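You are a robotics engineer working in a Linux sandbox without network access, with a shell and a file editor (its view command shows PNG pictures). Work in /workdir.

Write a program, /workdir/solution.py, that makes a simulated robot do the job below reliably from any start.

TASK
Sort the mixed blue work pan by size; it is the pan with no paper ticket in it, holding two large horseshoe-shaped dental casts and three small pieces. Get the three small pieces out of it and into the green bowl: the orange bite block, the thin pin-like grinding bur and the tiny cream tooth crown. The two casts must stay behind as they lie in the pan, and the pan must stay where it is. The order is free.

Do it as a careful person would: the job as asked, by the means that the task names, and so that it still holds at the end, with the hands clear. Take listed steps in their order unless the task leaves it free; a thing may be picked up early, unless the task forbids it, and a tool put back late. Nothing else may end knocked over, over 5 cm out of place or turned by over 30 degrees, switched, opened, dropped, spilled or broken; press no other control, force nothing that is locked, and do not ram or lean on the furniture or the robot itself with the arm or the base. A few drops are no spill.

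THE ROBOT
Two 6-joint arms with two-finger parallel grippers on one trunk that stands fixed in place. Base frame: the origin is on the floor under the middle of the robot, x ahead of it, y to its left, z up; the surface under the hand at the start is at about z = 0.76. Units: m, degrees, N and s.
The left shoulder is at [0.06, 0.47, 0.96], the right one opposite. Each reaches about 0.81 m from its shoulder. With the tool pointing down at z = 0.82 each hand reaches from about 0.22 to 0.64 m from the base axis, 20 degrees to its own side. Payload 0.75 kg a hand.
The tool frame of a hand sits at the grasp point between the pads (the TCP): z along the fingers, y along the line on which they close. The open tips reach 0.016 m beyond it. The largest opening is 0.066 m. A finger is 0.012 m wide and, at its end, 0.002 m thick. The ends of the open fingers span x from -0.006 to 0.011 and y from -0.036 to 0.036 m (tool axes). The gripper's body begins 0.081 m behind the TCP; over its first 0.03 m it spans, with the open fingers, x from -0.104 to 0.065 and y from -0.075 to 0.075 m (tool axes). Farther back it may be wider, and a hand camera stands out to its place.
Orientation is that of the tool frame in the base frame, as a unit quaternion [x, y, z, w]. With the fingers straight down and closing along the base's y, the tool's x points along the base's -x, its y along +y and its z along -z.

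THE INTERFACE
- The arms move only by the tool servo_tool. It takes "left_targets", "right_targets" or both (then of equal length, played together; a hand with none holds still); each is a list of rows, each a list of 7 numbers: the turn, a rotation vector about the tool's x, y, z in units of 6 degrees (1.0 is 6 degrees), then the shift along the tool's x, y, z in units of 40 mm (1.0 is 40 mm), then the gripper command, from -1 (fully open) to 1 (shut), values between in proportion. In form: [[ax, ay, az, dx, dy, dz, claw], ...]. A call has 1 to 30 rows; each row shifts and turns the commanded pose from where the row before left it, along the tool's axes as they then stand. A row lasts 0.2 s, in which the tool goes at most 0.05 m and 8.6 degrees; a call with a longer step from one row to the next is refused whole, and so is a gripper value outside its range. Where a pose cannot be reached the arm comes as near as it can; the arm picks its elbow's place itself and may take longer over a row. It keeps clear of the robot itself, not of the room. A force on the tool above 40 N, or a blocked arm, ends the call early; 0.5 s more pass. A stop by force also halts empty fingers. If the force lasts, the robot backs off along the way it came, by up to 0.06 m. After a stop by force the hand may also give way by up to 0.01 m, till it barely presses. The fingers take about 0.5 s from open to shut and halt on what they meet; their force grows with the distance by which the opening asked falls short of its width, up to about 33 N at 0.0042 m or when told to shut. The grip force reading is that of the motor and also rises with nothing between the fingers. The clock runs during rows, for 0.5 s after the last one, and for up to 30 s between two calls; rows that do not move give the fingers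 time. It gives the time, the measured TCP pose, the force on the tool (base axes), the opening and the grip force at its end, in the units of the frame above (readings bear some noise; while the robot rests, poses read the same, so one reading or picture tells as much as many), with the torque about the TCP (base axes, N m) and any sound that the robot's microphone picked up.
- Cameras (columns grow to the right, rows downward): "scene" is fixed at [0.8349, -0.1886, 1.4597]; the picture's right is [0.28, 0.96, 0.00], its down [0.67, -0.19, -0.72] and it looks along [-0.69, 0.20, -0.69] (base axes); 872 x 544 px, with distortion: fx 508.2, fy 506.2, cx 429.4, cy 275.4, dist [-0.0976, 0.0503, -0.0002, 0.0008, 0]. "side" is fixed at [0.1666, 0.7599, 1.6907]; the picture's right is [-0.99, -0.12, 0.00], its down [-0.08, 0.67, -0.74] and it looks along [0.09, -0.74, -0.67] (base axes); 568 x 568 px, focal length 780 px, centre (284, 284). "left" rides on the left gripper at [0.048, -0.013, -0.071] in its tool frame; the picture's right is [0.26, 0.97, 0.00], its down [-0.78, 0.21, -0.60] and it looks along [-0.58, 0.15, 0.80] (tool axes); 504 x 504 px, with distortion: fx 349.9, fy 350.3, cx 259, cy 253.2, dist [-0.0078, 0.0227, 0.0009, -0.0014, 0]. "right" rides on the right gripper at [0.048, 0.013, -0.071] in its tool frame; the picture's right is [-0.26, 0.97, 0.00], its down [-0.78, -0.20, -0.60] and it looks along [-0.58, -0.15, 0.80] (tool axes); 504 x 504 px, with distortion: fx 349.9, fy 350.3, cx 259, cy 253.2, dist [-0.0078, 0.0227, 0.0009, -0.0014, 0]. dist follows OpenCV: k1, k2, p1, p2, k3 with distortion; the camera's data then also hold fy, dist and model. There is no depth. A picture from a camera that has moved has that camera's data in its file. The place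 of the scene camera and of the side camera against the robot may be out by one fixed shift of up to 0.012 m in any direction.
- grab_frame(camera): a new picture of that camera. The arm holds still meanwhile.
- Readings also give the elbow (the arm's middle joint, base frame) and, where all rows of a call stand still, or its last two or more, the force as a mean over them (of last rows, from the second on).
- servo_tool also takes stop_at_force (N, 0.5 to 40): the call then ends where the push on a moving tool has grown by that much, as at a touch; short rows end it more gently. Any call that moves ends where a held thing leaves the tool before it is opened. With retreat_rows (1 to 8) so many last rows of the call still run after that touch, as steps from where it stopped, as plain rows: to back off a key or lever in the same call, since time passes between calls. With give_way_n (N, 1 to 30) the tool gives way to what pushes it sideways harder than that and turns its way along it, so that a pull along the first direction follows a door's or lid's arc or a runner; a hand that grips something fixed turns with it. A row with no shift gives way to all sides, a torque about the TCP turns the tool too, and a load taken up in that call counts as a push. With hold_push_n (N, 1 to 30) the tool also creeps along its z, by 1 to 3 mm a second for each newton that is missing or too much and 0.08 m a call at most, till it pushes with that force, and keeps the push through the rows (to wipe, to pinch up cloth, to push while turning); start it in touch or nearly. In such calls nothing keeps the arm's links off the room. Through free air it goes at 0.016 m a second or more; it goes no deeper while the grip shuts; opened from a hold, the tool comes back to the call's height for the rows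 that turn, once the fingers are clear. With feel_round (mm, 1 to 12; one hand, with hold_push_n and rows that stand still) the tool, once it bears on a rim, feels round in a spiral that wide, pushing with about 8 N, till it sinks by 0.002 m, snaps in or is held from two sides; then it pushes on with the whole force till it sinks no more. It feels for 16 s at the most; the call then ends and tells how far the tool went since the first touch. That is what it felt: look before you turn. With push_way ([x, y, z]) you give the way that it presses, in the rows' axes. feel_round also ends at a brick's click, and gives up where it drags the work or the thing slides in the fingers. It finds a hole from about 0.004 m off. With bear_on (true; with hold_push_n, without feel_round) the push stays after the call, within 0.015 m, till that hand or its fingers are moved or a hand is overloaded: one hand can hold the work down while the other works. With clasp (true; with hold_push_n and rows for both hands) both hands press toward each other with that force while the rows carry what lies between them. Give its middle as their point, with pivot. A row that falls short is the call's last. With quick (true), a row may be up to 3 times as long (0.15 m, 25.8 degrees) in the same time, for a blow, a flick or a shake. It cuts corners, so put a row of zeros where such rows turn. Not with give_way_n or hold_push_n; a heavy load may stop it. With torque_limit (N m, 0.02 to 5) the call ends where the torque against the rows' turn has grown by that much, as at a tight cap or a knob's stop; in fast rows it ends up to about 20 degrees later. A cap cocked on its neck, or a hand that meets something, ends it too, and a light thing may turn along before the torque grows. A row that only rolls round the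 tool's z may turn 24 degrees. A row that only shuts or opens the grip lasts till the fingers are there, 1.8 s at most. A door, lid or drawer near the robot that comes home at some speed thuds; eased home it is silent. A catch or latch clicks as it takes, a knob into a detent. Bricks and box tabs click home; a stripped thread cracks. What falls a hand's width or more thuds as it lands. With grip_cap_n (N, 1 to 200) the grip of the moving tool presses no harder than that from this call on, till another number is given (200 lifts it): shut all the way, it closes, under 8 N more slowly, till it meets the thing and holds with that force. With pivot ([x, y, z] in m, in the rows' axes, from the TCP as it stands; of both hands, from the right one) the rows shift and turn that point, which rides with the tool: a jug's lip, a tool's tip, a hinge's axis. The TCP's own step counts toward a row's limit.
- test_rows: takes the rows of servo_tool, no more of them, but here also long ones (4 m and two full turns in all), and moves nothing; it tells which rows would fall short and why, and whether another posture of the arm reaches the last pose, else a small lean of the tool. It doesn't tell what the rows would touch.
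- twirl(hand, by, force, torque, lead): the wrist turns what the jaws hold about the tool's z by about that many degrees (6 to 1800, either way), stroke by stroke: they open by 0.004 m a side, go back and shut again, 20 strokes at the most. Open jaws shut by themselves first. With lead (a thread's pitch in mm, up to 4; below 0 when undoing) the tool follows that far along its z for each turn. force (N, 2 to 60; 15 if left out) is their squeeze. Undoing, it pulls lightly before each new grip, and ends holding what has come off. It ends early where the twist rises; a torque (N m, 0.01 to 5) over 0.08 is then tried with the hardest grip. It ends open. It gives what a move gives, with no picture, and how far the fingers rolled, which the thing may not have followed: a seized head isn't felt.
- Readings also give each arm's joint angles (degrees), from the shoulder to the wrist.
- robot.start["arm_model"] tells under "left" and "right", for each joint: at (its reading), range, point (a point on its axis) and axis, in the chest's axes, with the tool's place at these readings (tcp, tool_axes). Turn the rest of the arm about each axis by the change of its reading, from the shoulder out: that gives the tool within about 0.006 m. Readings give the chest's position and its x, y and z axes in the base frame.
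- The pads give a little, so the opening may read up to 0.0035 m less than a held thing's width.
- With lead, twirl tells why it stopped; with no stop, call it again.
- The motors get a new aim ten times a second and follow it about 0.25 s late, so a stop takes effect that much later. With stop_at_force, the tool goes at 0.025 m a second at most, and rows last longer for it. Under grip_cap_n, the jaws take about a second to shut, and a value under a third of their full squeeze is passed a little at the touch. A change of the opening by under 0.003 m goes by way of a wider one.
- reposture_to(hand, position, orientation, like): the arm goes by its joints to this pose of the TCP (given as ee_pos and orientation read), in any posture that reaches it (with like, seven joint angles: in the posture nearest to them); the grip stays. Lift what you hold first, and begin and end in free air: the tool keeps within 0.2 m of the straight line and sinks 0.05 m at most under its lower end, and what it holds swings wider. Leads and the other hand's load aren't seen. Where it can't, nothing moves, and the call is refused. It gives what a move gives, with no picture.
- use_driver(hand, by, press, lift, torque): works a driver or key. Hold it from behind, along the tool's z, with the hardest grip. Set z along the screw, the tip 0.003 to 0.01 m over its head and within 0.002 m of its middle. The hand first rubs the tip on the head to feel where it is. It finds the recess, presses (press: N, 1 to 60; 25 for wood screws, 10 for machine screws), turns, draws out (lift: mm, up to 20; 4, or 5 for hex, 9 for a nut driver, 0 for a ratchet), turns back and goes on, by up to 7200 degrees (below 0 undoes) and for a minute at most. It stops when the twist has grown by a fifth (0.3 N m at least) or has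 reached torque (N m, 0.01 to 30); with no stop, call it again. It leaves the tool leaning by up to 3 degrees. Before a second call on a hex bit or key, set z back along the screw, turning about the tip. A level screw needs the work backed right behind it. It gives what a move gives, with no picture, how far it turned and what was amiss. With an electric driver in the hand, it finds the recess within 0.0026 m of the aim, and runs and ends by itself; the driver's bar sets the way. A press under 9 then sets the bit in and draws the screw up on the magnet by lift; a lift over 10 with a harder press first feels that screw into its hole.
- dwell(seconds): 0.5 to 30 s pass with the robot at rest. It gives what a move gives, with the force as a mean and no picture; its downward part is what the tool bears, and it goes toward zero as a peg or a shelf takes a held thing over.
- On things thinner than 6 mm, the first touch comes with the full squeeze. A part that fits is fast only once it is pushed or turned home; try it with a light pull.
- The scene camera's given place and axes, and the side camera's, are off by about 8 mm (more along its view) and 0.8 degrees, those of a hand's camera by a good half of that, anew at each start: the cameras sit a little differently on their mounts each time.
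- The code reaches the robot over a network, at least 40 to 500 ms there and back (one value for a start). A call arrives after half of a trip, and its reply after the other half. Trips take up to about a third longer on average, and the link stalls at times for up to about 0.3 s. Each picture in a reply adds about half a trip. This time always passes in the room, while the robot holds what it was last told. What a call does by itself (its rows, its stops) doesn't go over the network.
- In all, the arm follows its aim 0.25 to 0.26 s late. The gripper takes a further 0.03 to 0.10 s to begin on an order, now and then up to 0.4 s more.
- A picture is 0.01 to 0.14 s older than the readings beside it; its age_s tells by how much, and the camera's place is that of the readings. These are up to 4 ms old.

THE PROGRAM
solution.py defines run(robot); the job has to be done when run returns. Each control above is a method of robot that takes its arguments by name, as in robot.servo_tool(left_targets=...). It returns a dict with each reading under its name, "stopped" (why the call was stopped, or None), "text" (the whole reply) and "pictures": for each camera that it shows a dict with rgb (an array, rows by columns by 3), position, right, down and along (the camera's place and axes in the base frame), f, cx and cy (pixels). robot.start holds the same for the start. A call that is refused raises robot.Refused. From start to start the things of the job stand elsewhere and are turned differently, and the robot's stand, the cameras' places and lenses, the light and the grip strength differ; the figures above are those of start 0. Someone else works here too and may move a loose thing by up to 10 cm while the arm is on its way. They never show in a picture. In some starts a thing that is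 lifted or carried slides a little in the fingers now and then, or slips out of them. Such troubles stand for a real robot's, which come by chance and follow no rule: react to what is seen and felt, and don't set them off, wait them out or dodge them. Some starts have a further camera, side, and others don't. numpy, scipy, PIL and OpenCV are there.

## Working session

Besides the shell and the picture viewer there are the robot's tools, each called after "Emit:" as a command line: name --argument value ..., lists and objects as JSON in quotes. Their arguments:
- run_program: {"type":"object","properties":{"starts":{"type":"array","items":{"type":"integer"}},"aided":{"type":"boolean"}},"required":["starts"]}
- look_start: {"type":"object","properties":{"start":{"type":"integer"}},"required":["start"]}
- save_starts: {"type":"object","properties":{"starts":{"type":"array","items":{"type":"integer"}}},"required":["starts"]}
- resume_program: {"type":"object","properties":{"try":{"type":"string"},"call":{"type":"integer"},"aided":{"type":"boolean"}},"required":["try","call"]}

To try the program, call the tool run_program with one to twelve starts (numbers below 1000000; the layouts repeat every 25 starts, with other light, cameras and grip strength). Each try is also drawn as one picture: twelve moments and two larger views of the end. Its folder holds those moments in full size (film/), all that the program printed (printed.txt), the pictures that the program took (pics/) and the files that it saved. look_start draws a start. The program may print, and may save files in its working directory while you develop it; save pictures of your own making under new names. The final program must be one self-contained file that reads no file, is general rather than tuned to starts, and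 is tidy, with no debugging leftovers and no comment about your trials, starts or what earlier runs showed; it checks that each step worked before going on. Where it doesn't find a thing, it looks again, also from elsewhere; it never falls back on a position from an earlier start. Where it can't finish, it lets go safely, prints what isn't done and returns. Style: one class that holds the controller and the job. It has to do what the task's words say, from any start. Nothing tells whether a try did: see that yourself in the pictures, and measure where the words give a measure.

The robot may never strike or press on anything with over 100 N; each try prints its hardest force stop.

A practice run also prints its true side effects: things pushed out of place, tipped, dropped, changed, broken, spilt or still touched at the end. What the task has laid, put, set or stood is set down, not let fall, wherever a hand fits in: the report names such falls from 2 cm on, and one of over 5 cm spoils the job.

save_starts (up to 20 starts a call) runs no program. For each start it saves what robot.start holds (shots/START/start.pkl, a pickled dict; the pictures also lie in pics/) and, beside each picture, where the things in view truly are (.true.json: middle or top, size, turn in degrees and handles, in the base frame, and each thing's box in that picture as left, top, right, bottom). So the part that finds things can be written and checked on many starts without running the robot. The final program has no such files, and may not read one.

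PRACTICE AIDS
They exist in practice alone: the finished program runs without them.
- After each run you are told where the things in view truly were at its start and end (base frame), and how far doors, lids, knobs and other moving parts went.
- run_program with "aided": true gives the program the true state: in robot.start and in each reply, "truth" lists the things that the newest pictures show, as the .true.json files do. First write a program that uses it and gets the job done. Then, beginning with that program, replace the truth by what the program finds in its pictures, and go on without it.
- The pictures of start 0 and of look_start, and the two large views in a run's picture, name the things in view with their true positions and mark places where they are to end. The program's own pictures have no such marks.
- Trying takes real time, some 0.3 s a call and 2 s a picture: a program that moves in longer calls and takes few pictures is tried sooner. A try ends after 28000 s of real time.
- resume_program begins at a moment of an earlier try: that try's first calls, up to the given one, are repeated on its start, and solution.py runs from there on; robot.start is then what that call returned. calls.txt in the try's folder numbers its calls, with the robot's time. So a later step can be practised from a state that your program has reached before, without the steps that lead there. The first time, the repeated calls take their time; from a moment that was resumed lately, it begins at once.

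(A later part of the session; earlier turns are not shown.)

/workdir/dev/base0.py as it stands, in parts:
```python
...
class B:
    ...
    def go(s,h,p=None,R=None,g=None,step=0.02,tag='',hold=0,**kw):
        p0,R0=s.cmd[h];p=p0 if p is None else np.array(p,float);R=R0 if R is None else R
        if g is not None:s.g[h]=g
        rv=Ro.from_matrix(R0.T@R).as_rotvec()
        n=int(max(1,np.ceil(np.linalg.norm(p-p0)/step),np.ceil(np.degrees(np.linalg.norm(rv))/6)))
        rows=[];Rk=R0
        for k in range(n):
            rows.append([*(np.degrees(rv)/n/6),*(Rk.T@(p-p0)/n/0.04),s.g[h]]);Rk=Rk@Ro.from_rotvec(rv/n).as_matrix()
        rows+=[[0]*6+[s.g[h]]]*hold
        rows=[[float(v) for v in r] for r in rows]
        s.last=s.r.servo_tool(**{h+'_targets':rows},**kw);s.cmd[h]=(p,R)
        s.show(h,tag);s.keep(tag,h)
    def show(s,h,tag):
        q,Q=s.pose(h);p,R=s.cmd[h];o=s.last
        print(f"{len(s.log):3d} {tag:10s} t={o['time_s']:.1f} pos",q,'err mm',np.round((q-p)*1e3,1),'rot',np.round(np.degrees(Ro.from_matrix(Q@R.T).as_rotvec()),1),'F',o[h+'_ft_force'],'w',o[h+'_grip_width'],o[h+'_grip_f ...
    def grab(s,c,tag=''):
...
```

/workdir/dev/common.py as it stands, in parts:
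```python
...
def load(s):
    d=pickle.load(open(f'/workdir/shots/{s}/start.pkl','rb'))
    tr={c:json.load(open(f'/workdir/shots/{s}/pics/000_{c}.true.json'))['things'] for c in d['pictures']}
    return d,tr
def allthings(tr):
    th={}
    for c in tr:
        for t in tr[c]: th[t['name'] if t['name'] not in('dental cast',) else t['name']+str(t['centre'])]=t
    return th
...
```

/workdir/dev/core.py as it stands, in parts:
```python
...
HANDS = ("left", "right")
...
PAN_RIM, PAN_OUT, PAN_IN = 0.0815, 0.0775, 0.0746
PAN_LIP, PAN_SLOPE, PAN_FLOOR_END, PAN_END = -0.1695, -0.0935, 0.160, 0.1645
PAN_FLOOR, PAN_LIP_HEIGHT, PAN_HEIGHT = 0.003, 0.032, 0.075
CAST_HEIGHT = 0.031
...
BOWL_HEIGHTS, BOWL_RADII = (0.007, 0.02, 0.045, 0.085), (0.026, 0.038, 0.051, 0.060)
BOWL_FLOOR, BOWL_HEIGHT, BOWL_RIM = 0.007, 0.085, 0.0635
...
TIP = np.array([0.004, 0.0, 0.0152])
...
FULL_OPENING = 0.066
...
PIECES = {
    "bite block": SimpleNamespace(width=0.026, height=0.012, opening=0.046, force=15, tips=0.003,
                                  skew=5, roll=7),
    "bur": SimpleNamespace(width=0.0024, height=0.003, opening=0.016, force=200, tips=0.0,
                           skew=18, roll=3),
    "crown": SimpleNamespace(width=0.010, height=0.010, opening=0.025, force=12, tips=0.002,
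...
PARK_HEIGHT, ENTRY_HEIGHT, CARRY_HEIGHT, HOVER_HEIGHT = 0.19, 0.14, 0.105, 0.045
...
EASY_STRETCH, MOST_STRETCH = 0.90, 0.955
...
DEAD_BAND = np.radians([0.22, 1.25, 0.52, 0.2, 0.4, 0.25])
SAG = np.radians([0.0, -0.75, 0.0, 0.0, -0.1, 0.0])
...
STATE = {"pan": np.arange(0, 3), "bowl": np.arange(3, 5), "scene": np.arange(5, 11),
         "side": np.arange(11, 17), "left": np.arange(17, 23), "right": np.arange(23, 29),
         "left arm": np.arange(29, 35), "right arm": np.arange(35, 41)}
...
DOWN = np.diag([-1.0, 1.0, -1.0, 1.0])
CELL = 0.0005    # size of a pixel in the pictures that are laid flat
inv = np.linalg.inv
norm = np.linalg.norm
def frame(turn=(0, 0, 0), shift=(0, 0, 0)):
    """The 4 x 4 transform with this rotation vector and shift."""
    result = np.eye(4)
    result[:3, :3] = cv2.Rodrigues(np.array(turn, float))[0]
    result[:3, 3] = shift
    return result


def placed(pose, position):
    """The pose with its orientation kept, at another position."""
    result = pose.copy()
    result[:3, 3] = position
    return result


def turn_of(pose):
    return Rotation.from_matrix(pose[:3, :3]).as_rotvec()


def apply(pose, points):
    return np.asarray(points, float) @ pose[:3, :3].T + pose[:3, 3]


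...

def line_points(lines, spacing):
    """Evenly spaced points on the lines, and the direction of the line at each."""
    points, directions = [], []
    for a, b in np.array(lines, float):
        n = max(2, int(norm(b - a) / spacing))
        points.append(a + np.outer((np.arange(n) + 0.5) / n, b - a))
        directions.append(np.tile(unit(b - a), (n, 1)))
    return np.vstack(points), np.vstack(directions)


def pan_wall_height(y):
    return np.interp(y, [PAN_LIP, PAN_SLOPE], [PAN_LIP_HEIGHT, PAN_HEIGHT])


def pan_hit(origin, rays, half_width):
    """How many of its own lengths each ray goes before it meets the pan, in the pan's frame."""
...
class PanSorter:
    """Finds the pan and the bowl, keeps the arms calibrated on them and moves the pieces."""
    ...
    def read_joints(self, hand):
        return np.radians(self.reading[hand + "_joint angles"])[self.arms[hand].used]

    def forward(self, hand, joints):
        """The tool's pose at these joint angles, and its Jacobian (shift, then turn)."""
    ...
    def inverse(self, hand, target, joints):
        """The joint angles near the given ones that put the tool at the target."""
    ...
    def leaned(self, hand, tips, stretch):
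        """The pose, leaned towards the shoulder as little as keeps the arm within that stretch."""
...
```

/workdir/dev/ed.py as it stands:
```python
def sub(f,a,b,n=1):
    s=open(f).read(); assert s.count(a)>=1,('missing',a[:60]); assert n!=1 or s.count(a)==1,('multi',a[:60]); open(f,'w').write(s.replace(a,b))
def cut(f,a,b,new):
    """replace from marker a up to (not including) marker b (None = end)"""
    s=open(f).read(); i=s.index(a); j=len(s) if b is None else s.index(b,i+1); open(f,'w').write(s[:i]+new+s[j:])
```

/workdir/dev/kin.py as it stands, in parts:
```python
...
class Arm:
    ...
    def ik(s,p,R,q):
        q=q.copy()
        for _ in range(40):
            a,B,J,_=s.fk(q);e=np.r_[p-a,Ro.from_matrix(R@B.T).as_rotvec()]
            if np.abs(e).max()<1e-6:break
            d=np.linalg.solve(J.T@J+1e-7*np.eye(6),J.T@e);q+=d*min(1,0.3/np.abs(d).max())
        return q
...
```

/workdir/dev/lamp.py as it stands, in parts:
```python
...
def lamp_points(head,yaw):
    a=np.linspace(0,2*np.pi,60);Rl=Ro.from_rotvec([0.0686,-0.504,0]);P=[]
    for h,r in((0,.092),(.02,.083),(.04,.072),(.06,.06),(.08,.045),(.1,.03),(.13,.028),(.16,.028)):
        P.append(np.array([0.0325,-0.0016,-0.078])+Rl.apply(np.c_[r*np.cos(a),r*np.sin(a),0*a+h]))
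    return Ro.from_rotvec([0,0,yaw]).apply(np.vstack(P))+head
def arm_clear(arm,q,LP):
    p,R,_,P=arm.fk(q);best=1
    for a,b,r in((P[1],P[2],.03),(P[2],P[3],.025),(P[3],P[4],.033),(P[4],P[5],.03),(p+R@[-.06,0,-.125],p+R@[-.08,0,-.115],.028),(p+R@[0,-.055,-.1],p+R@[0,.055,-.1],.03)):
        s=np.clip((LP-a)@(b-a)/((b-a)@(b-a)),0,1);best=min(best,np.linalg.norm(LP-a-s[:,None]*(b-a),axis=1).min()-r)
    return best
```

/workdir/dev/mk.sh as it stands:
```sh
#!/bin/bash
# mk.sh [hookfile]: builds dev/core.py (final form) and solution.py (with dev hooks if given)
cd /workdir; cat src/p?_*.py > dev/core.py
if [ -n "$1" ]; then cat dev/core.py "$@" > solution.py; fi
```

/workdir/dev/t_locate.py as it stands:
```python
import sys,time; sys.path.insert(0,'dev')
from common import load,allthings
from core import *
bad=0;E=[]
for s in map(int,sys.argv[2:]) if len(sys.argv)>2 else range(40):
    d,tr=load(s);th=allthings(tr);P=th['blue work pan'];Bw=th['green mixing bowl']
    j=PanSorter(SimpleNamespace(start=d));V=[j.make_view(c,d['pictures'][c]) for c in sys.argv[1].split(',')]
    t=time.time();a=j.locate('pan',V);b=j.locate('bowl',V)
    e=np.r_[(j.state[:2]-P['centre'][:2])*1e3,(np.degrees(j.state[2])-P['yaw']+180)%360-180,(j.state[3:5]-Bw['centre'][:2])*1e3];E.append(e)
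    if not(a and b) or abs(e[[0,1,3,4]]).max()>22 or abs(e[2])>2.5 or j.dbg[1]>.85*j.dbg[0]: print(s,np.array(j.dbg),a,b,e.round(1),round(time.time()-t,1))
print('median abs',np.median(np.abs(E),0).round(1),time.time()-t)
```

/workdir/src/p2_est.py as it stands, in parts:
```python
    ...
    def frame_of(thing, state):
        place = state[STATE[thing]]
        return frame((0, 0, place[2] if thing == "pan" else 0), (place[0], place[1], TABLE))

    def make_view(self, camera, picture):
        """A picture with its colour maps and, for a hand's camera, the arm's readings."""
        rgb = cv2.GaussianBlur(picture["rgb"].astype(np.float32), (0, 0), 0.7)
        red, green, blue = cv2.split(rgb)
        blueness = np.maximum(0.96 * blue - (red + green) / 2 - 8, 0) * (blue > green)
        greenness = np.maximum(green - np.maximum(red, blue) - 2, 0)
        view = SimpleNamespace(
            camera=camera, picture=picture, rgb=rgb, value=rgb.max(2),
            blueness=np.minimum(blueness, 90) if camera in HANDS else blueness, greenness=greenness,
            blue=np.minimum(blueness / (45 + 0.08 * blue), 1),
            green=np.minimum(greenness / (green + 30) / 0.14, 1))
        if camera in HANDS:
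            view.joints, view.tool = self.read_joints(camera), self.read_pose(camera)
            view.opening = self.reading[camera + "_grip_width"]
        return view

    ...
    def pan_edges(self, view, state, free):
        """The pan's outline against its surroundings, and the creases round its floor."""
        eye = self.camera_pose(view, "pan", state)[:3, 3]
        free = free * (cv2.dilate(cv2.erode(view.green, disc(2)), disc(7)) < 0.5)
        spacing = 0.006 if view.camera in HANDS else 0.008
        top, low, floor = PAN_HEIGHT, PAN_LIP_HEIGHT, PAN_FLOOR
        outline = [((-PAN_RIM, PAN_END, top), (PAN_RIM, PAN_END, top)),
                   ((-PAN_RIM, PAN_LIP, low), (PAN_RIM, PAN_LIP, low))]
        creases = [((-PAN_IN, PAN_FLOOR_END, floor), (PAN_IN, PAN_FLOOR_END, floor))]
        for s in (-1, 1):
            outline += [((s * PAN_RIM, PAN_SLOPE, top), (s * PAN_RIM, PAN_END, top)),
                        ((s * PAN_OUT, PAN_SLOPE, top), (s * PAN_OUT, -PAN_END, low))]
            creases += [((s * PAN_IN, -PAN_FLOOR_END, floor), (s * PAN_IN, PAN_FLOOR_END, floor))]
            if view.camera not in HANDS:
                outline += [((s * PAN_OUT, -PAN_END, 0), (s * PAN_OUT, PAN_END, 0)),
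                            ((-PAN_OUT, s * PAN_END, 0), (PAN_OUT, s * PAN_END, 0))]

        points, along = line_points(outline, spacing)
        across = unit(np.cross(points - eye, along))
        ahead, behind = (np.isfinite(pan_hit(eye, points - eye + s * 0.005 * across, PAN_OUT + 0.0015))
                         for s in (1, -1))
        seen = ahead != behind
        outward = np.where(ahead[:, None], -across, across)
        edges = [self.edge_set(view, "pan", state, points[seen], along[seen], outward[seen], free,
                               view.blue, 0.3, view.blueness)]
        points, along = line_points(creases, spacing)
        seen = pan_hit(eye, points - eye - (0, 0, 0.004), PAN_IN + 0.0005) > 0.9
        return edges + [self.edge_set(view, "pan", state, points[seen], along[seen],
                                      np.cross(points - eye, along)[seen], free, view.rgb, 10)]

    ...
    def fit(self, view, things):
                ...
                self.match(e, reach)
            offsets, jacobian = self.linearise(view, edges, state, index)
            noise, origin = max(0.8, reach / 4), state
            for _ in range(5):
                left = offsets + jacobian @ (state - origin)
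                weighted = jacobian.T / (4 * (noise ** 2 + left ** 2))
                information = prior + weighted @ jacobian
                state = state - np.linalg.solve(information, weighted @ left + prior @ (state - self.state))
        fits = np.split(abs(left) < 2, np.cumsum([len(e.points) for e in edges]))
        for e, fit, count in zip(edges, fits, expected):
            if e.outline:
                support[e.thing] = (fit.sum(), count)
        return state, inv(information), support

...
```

View /workdir/dev/m2.png

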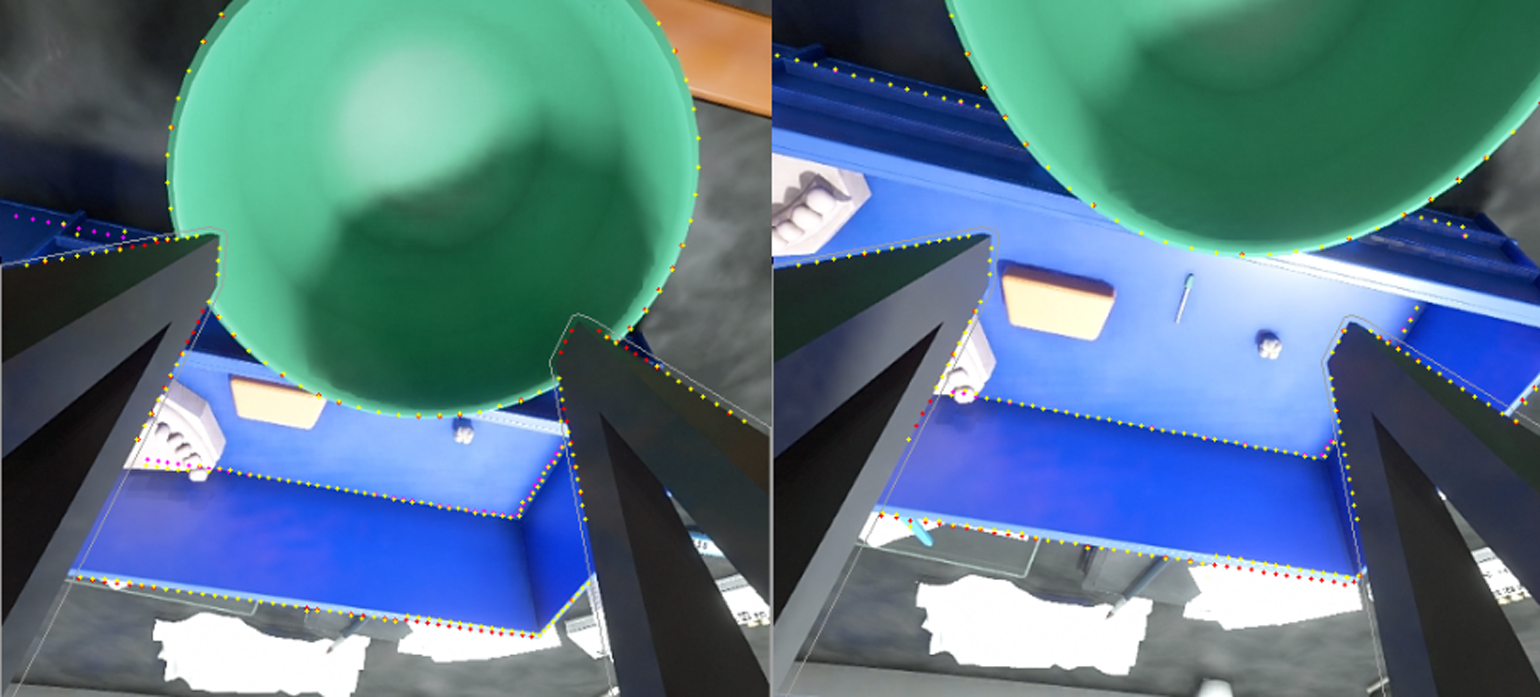

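```bash
cd /workdir; python - <<'E'
import sys; sys.path.insert(0,'dev')
from ed import *
f='src/p2_est.py'
sub('src/p0_head.py','''def line_points(lines, spacing):''','def line_points(lines, spacing, least=2):')
sub('src/p0_head.py','n = max(2, int(','n = max(least, int(')
sub(f,'line_points(outline, spacing)','line_points(outline, spacing, 24)')
sub(f,'spacing = 0.006 if view.camera in HANDS else 0.008','spacing = 0.006 if view.camera in HANDS else 0.011')
sub(f,'''        seen = pan_hit(eye, points - eye - (0, 0, 0.004), PAN_IN + 0.0005) > 0.9
''','''        seen = pan_hit(eye, points * (0.95, 0.97, 1) - eye, PAN_RIM - 0.003) > 0.999
''')
sub(f,'np.split(abs(left) < 2,','np.split(abs(left) < (4 if view.camera in HANDS else 1.5),')
sub('dev/t_locate.py',"j.dbg[1]>.85*j.dbg[0]","min(j.dbg)>.8*max(j.dbg)")
sub('dev/t_locate.py',">22",">35")
E
cat > src/p4_move.py <<'E'
    # ---- Moving ----

    def send(self, hand, rows, **options):
        """Play the rows; returns why they were stopped, if they were."""
        claw = float(np.clip(1 - 2 * self.arms[hand].opening / FULL_OPENING, -1, 1))
        rows = [[float(value) for value in row] + [claw] for row in rows]
        for first in range(0, len(rows), 30):
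            self.reading = self.robot.servo_tool(**{hand + "_targets": rows[first:first + 30]}, **options)
            if self.reading["stopped"]:
                return self.reading["stopped"]
        return None

    def rows_through(self, hand, commands):
        """The rows that take the commanded pose through these sets of joint angles."""
        poses, rows = [self.forward(hand, joints)[0] for joints in commands], []
        for before, after in zip(poses, poses[1:]):
            change = inv(before) @ after
            turn, shift = turn_of(change), change[:3, 3]
            parts = 1 + int(max(norm(shift) / 0.045, np.degrees(norm(turn)) / 8))
            for i in range(parts):
                along = frame(turn * i / parts)[:3, :3].T @ shift
                rows.append(np.r_[np.degrees(turn) / 6, along / 0.04] / parts)
        return rows + [np.zeros(6)]

    def move(self, hand, *targets, step=0.02, pressing=False):
        """Lead the tips in straight lines through these poses; returns why it stopped, if it did.

        Friction holds each joint still within a band round its command, so the command of a joint
        that turns back first jumps across that band. When pressing, the command only goes on from
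        where it is, so that a push builds up."""
        arm, error = self.arms[hand], self.state[STATE[hand + " arm"]]
        start = joints = self.read_joints(hand)
        here = self.tips(hand)
        to_tool = inv(here) @ self.forward(hand, joints + error)[0]
        slack, way = arm.slack, np.zeros(6)
        commands, run = [joints + SAG + slack], np.zeros(6)
        for target in targets:
            turn, shift = turn_of(inv(here) @ target), target[:3, 3] - here[:3, 3]
            parts = 1 + int(max(norm(shift) / step, np.degrees(norm(turn)) / (300 * step)))
            for share in np.arange(1, parts + 1) / parts:
                pose = placed(here @ frame(turn * share), here[:3, 3] + share * shift)
                pose = self.leaned(hand, pose, MOST_STRETCH + 0.01)
                wanted = self.inverse(hand, pose @ to_tool, joints + error) - error
                moving = abs(wanted - joints) > np.radians(0.04)
                turning = moving & (np.sign(wanted - joints) != way)
                way = np.where(moving, np.sign(wanted - joints), way)
                run = np.where(turning, 0, run) + abs(wanted - joints)
                if not pressing:
                    slack = np.where(moving, way * arm.band, slack)
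                    if turning.any() and share * parts < 1.5:
                        commands.append(joints + SAG + slack)
                joints = wanted
                commands.append(joints + SAG + slack)
            here = pose

        stopped = self.send(hand, self.rows_through(hand, commands))
        if stopped:
            arm.slack, arm.way = -SAG, np.zeros(6)
            return stopped
        short = joints - self.read_joints(hand)
        arm.slack = slack + short
        if not pressing:
            free = (run > np.radians(0.8)) & (abs(short) < 0.5 * run)
            came_back = free & (way == -arm.way)
            arm.band = np.clip(arm.band + 0.35 * came_back * way * short, 0.5 * DEAD_BAND, 2 * DEAD_BAND)
            arm.slack = np.where(free, way * arm.band, arm.slack)
            arm.way = np.where(free, way, arm.way * (way != -arm.way))
        return None

    def go(self, hand, *targets, step=0.02, within=0.004):
        """Move through the poses and correct until the tips are at the last one; True if they are."""
        for attempt in range(5):
            stopped = self.move(hand, *targets, step=step)
            self.check_hold(hand)
            tips = self.tips(hand)[:3, 3]
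            if stopped:
                ends = [tips] + [target[:3, 3] for target in targets]
                detours = [norm(tips - a) + norm(b - tips) - norm(b - a) for a, b in zip(ends[1:], ends[2:])]
                if detours and min(detours) < 0.01:
                    targets = targets[1 + int(np.argmin(detours)):]
                step = min(step, 0.01)
            elif norm(tips - targets[-1][:3, 3]) < within:
                return True
            else:
                targets = targets[-1:]
        return norm(tips - targets[-1][:3, 3]) < 2 * within

    def touch_down(self, hand, deepest):
        """Lower the tips in small steps until they no longer sink; True if they met something."""
        held_back = 0.0
        for _ in range(16):
            tips = self.tips(hand)
            if tips[2, 3] < deepest or self.move(hand, frame(shift=(0, 0, -0.0015)) @ tips, pressing=True):
                return False
            sunk = tips[2, 3] - self.tips(hand)[2, 3]
            held_back = max(0.0, held_back + 0.0015 - sunk)
            if held_back > 0.003 and sunk < 0.0006:
                return True
        return False

    def grip(self, hand, opening, force=200):
        """Set the fingers and wait for them; returns the opening and the force that they read."""
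        self.arms[hand].opening = opening
        self.send(hand, [np.zeros(6)] * (5 if opening == 0 else 3), grip_cap_n=force)
        return self.reading[hand + "_grip_width"], self.reading[hand + "_grip_force"]

    # ---- Choosing poses ----

    @staticmethod
    def gripper_points(hand, opening):
        """Points on the lower faces of the gripper, counted from the point between its tips."""
        points = [(x * (0.005 + 0.025 * up) + 0.004 * (1 - up), side * (opening / 2 + 0.002 + out * 0.04 * up),
                   TIP[2] - 0.096 * up)
                  for up in np.linspace(0, 1, 9) for x in (-1, 0, 1) for side in (-1, 1) for out in (0, 1)]
        camera = 0.013 if hand == "right" else -0.013
        points += product((0.036, 0.05, 0.065), camera + np.array([-0.02, 0, 0.02]), [-0.06])
        points += product(np.linspace(-0.03, 0.03, 5), np.linspace(-0.075, 0.075, 11), [-0.081])
        points += product(np.linspace(-0.104, 0.065, 12), np.linspace(-0.045, 0.045, 5), [-0.081])
        return np.array(points) - TIP

    def clearance(self, points):
        """The distance of each point from the pan's walls, the bowl's wall and the casts."""
        def distance(beside, above):
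            return np.hypot(beside.clip(0), above.clip(0)) + np.maximum(beside, above).clip(None, 0)

        x, y, z = np.moveaxis(apply(inv(self.frame_of("pan", self.state)), points), -1, 0)
        wall = np.maximum(abs(x) - (PAN_IN + PAN_RIM) / 2, abs(y) - PAN_END + 0.001)
        nearest = distance(abs(wall) - (PAN_RIM - PAN_IN) / 2, z - pan_wall_height(y))
        if self.casts is not None:
            rows, columns = self.casts.shape
            beside = self.casts[((y + PAN_FLOOR_END) / CELL).astype(int).clip(0, rows - 1),
                                ((x + PAN_IN) / CELL).astype(int).clip(0, columns - 1)]
            nearest = np.minimum(nearest, distance(np.where(wall < 0, beside, 1), z - CAST_HEIGHT))
        x, y, z = np.moveaxis(apply(inv(self.frame_of("bowl", self.state)), points), -1, 0)
        radius = np.hypot(x, y)
        beside = np.maximum(np.interp(z, BOWL_HEIGHTS, BOWL_RADII) - radius, radius - BOWL_RIM)
        return np.minimum(nearest, distance(beside, z - BOWL_HEIGHT))

    def best_pose(self, hand, positions, yaws, yaw_costs, opening, roll):
        """Of the positions, yaws and some leans, the pose that best keeps the gripper clear, the
        arm bent and the tool upright. Returns it with its cost and its clearance."""
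        pitches, rolls = np.arange(-30, 31, 5), np.arange(-12, 13, 3)
        chosen = np.array(list(product(range(len(positions)), range(len(yaws)), pitches, rolls)))
        place, turn, pitch, lean = chosen.T
        angles = np.c_[np.asarray(yaws)[turn], np.radians(pitch), np.radians(lean)]
        poses = np.tile(np.eye(4), (len(chosen), 1, 1))
        poses[:, :3, :3] = Rotation.from_euler("ZYX", angles).as_matrix() @ DOWN[:3, :3]
        poses[:, :3, 3] = np.asarray(positions)[place]

        outwards = poses[:, :2, 3] - self.arms[hand].shoulder[:2]
        twist = abs((angles[:, 0] - np.arctan2(outwards[:, 1], outwards[:, 0]) + np.pi) % (2 * np.pi) - np.pi)
        stretch = self.stretch(hand, poses)
        cost = (np.asarray(yaw_costs)[turn] + (pitch / 16) ** 2 + (lean / roll) ** 2 + (twist / 1.8) ** 2
                + ((stretch - EASY_STRETCH).clip(0) / 0.03) ** 2
                + 100 * (stretch > MOST_STRETCH) + 100 * (twist > np.radians(150)))
        cost += (norm(poses[:, :3, 3] - positions[0], axis=1) / 0.01) ** 2
        few = np.argsort(cost)[:1500]
        points = self.gripper_points(hand, opening) @ poses[few, :3, :3].transpose(0, 2, 1)
        room = self.clearance(points + poses[few, None, :3, 3]).min(1)
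        cost = cost[few] + ((0.013 - room).clip(0) / 0.004) ** 2
        best = cost.argmin()
        return SimpleNamespace(hand=hand, pose=poses[few[best]], cost=cost[best], room=room[best])

    def spot_position(self, name, height):
        return apply(self.frame_of("pan", self.state), (*self.spots[name].place, PAN_FLOOR + height))

    def plan_grasp(self, name, hand):
        piece = PIECES[name]
        if piece.skew is None:
            yaws, costs = np.radians(np.arange(0, 360, 15)), np.zeros(24)
        else:
            skews = np.tile(np.linspace(-2, 2, 7), 2)
            yaws = (self.state[2] + self.spots[name].angle + np.radians(piece.skew * skews)
                    + np.repeat([0, np.pi], 7))
            costs = skews ** 2
        return self.best_pose(hand, [self.spot_position(name, piece.tips)], yaws, costs,
                              piece.opening, piece.roll)

    def aloft(self, hand, position, like):
        """A pose in free air, turned like the given one but leaned as far as the reach asks."""
        return self.leaned(hand, placed(like, position), (EASY_STRETCH + MOST_STRETCH) / 2)

    def over_bowl(self, height):
        return apply(self.frame_of("bowl", self.state), (0, 0, height))

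    def gate(self):
        """The point over the pan, near the bowl, through which the hands go in and out."""
        pan = self.frame_of("pan", self.state)
        x, y, _ = apply(inv(pan), self.over_bowl(0))
        return apply(pan, (np.clip(x, -0.015, 0.015), np.clip(y, -0.04, 0.04), CARRY_HEIGHT))

    def facing_pan(self, hand):
        """Upright, with the hand's camera looking across the pan and away from the shoulder."""
        pan = self.frame_of("pan", self.state)
        behind = apply(inv(pan), self.arms[hand].shoulder)[0] < 0
        return pan @ frame((0, 0, 0 if behind else np.pi)) @ DOWN

E
dev/mk.sh; export OMP_NUM_THREADS=1; (python dev/t_locate.py scene ) > /tmp/o2 & python dev/t_locate.py scene,side; wait; cat /tmp/o2
cat > dev/t_plan.py <<'E'
import sys,time; sys.path.insert(0,'dev')
from common import load,allthings
from core import *
from kin import Arm,joints
from lamp import *
for s in (0,1,2,4,5):
    d,tr=load(s);th=allthings(tr);P=th['blue work pan'];j=PanSorter(SimpleNamespace(start=d))
    j.state[:3]=[*P['centre'][:2],np.radians(P['yaw'])];j.state[3:5]=th['green mixing bowl']['centre'][:2];LP=lamp_points(np.array(th['lamp head']['centre']),j.state[2])
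    j.spots={'bite block':SimpleNamespace(place=(0.001,0),angle=np.pi/2),'bur':SimpleNamespace(place=(-.011,.055),angle=0),'crown':SimpleNamespace(place=(0,.1),angle=0)}
    def show(tag,g):
        e=Rotation.from_matrix(g.pose[:3,:3]@DOWN[:3,:3]).as_euler('ZYX',degrees=True);arm=Arm(d,g.hand);c=[]
        for T in(g.pose,frame(shift=(0,0,.045))@g.pose):
            T=T@frame(shift=-TIP);q=arm.ik(T[:3,3],T[:3,:3],joints(d,g.hand));c.append(round(arm_clear(arm,q,LP)*1e3))
        if g.cost<100: print(s,tag.ljust(10),g.hand.ljust(5),'ypr',e.round().astype(int),'cost %.1f room %.0f stretch %.3f'%(g.cost,g.room*1e3,j.stretch(g.hand,g.pose)),'lamp',c,'q7 %.0f'%np.degrees(q[5]))
    for h in HANDS:
        for n in PIECES: show(n,j.plan_grasp(n,h))
        show('gate',SimpleNamespace(hand=h,pose=j.aloft(h,j.gate(),j.facing_pan(h)),cost=0,room=0))
E
python dev/t_plan.py
```

```text
13 [188 154] True True [-4.9 -7.5 -0.7 -5.2 -3.1] 2.5
median abs [5.8 6.  0.3 6.7 5.8] 1.441410779953003
14 [56 94] True True [-13.3  36.1  -0.1 -18.   35.7] 1.0
27 [80 50] True True [43.9  0.8  1.8 30.9  4.4] 0.9
median abs [10.3  7.1  0.4 11.3  7.8] 1.0458595752716064
0 bite block left  ypr [-87 -30   3] cost 14.8 room 1 stretch 0.942 lamp [121, 87] q7 -47
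0 bur        left  ypr [168  15   3] cost 13.1 room 1 stretch 0.921 lamp [127, 101] q7 225
0 crown      left  ypr [90 10 -3] cost 2.4 room 14 stretch 0.902 lamp [94, 61] q7 133
0 gate       left  ypr [  2 -12 -16] cost 0.0 room 0 stretch 0.926 lamp [56, 34] q7 52
0 bite block right ypr [ 90 -10   0] cost 0.6 room 17 stretch 0.902 lamp [199, 167] q7 -49
0 bur        right ypr [168   5  -6] cost 11.3 room 6 stretch 0.946 lamp [164, 127] q7 -116
0 crown      right ypr [ 75 -30   6] cost 7.6 room 7 stretch 0.927 lamp [198, 154] q7 -43
0 gate       right ypr [-1 -7  9] cost 0.0 room 0 stretch 0.927 lamp [111, 93] q7 49
1 bite block left  ypr [-90  -5   0] cost 0.2 room 16 stretch 0.893 lamp [89, 73] q7 -41
1 bur        left  ypr [0 5 0] cost 0.3 room 12 stretch 0.855 lamp [72, 54] q7 45
1 crown      left  ypr [-45   5   0] cost 0.1 room 16 stretch 0.826 lamp [62, 41] q7 -1
1 gate       left  ypr [0 0 0] cost 0.0 room 0 stretch 0.870 lamp [41, 33] q7 49
1 bite block right ypr [ 90 -20   0] cost 2.3 room 13 stretch 0.924 lamp [219, 179] q7 -44
1 bur        right ypr [ 36 -30   3] cost 24.9 room -3 stretch 0.920 lamp [212, 170] q7 34
1 gate       right ypr [ -2 -13  22] cost 0.0 room 0 stretch 0.927 lamp [148, 112] q7 59
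2 gate       left  ypr [-41 -32 -14] cost 0.0 room 0 stretch 1.187 lamp [141, 118] q7 22
2 bite block right ypr [45  0  0] cost 0.0 room 18 stretch 0.593 lamp [164, 138] q7 -21
2 bur        right ypr [-45   5   0] cost 0.6 room 12 stretch 0.677 lamp [134, 108] q7 66
2 crown      right ypr [30  0  0] cost 0.0 room 23 stretch 0.748 lamp [110, 81] q7 -2
2 gate       right ypr [-45   0   0] cost 0.0 room 0 stretch 0.671 lamp [77, 53] q7 72
4 bite block left  ypr [-93 -15   0] cost 1.7 room 12 stretch 0.912 lamp [90, 66] q7 -47
4 bur        left  ypr [0 5 0] cost 0.7 room 12 stretch 0.916 lamp [87, 63] q7 49
4 crown      left  ypr [-45   5   0] cost 0.1 room 16 stretch 0.885 lamp [74, 48] q7 3
4 gate       left  ypr [ 0 -1 -1] cost 0.0 room 0 stretch 0.927 lamp [42, 30] q7 53
4 bite block right ypr [ 90 -10   0] cost 0.6 room 17 stretch 0.908 lamp [198, 167] q7 -42
4 bur        right ypr [-156   10   -3] cost 13.3 room 3 stretch 0.947 lamp [171, 135] q7 215
4 crown      right ypr [105 -30  -6] cost 9.4 room 7 stretch 0.947 lamp [196, 152] q7 -62
4 gate       right ypr [-1 -8 12] cost 0.0 room 0 stretch 0.926 lamp [121, 99] q7 56
5 bite block left  ypr [-93 -20   0] cost 4.8 room 11 stretch 0.946 lamp [110, 77] q7 -53
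5 bur        left  ypr [180   0   3] cost 3.5 room 13 stretch 0.927 lamp [105, 75] q7 -133
5 crown      left  ypr [0 0 0] cost 0.3 room 15 stretch 0.910 lamp [89, 56] q7 44
5 gate       left  ypr [ 0 -6 -7] cost 0.0 room 0 stretch 0.927 lamp [52, 36] q7 49
5 bite block right ypr [ 90 -20   0] cost 2.1 room 13 stretch 0.918 lamp [219, 179] q7 -52
5 bur        right ypr [ 24 -25   3] cost 21.7 room -3 stretch 0.927 lamp [204, 170] q7 39
5 crown      right ypr [-90  30   9] cost 22.9 room -1 stretch 0.953 lamp [212, 177] q7 136
5 gate       right ypr [ -2 -13  17] cost 0.0 room 0 stretch 0.927 lamp [145, 107] q7 52
```

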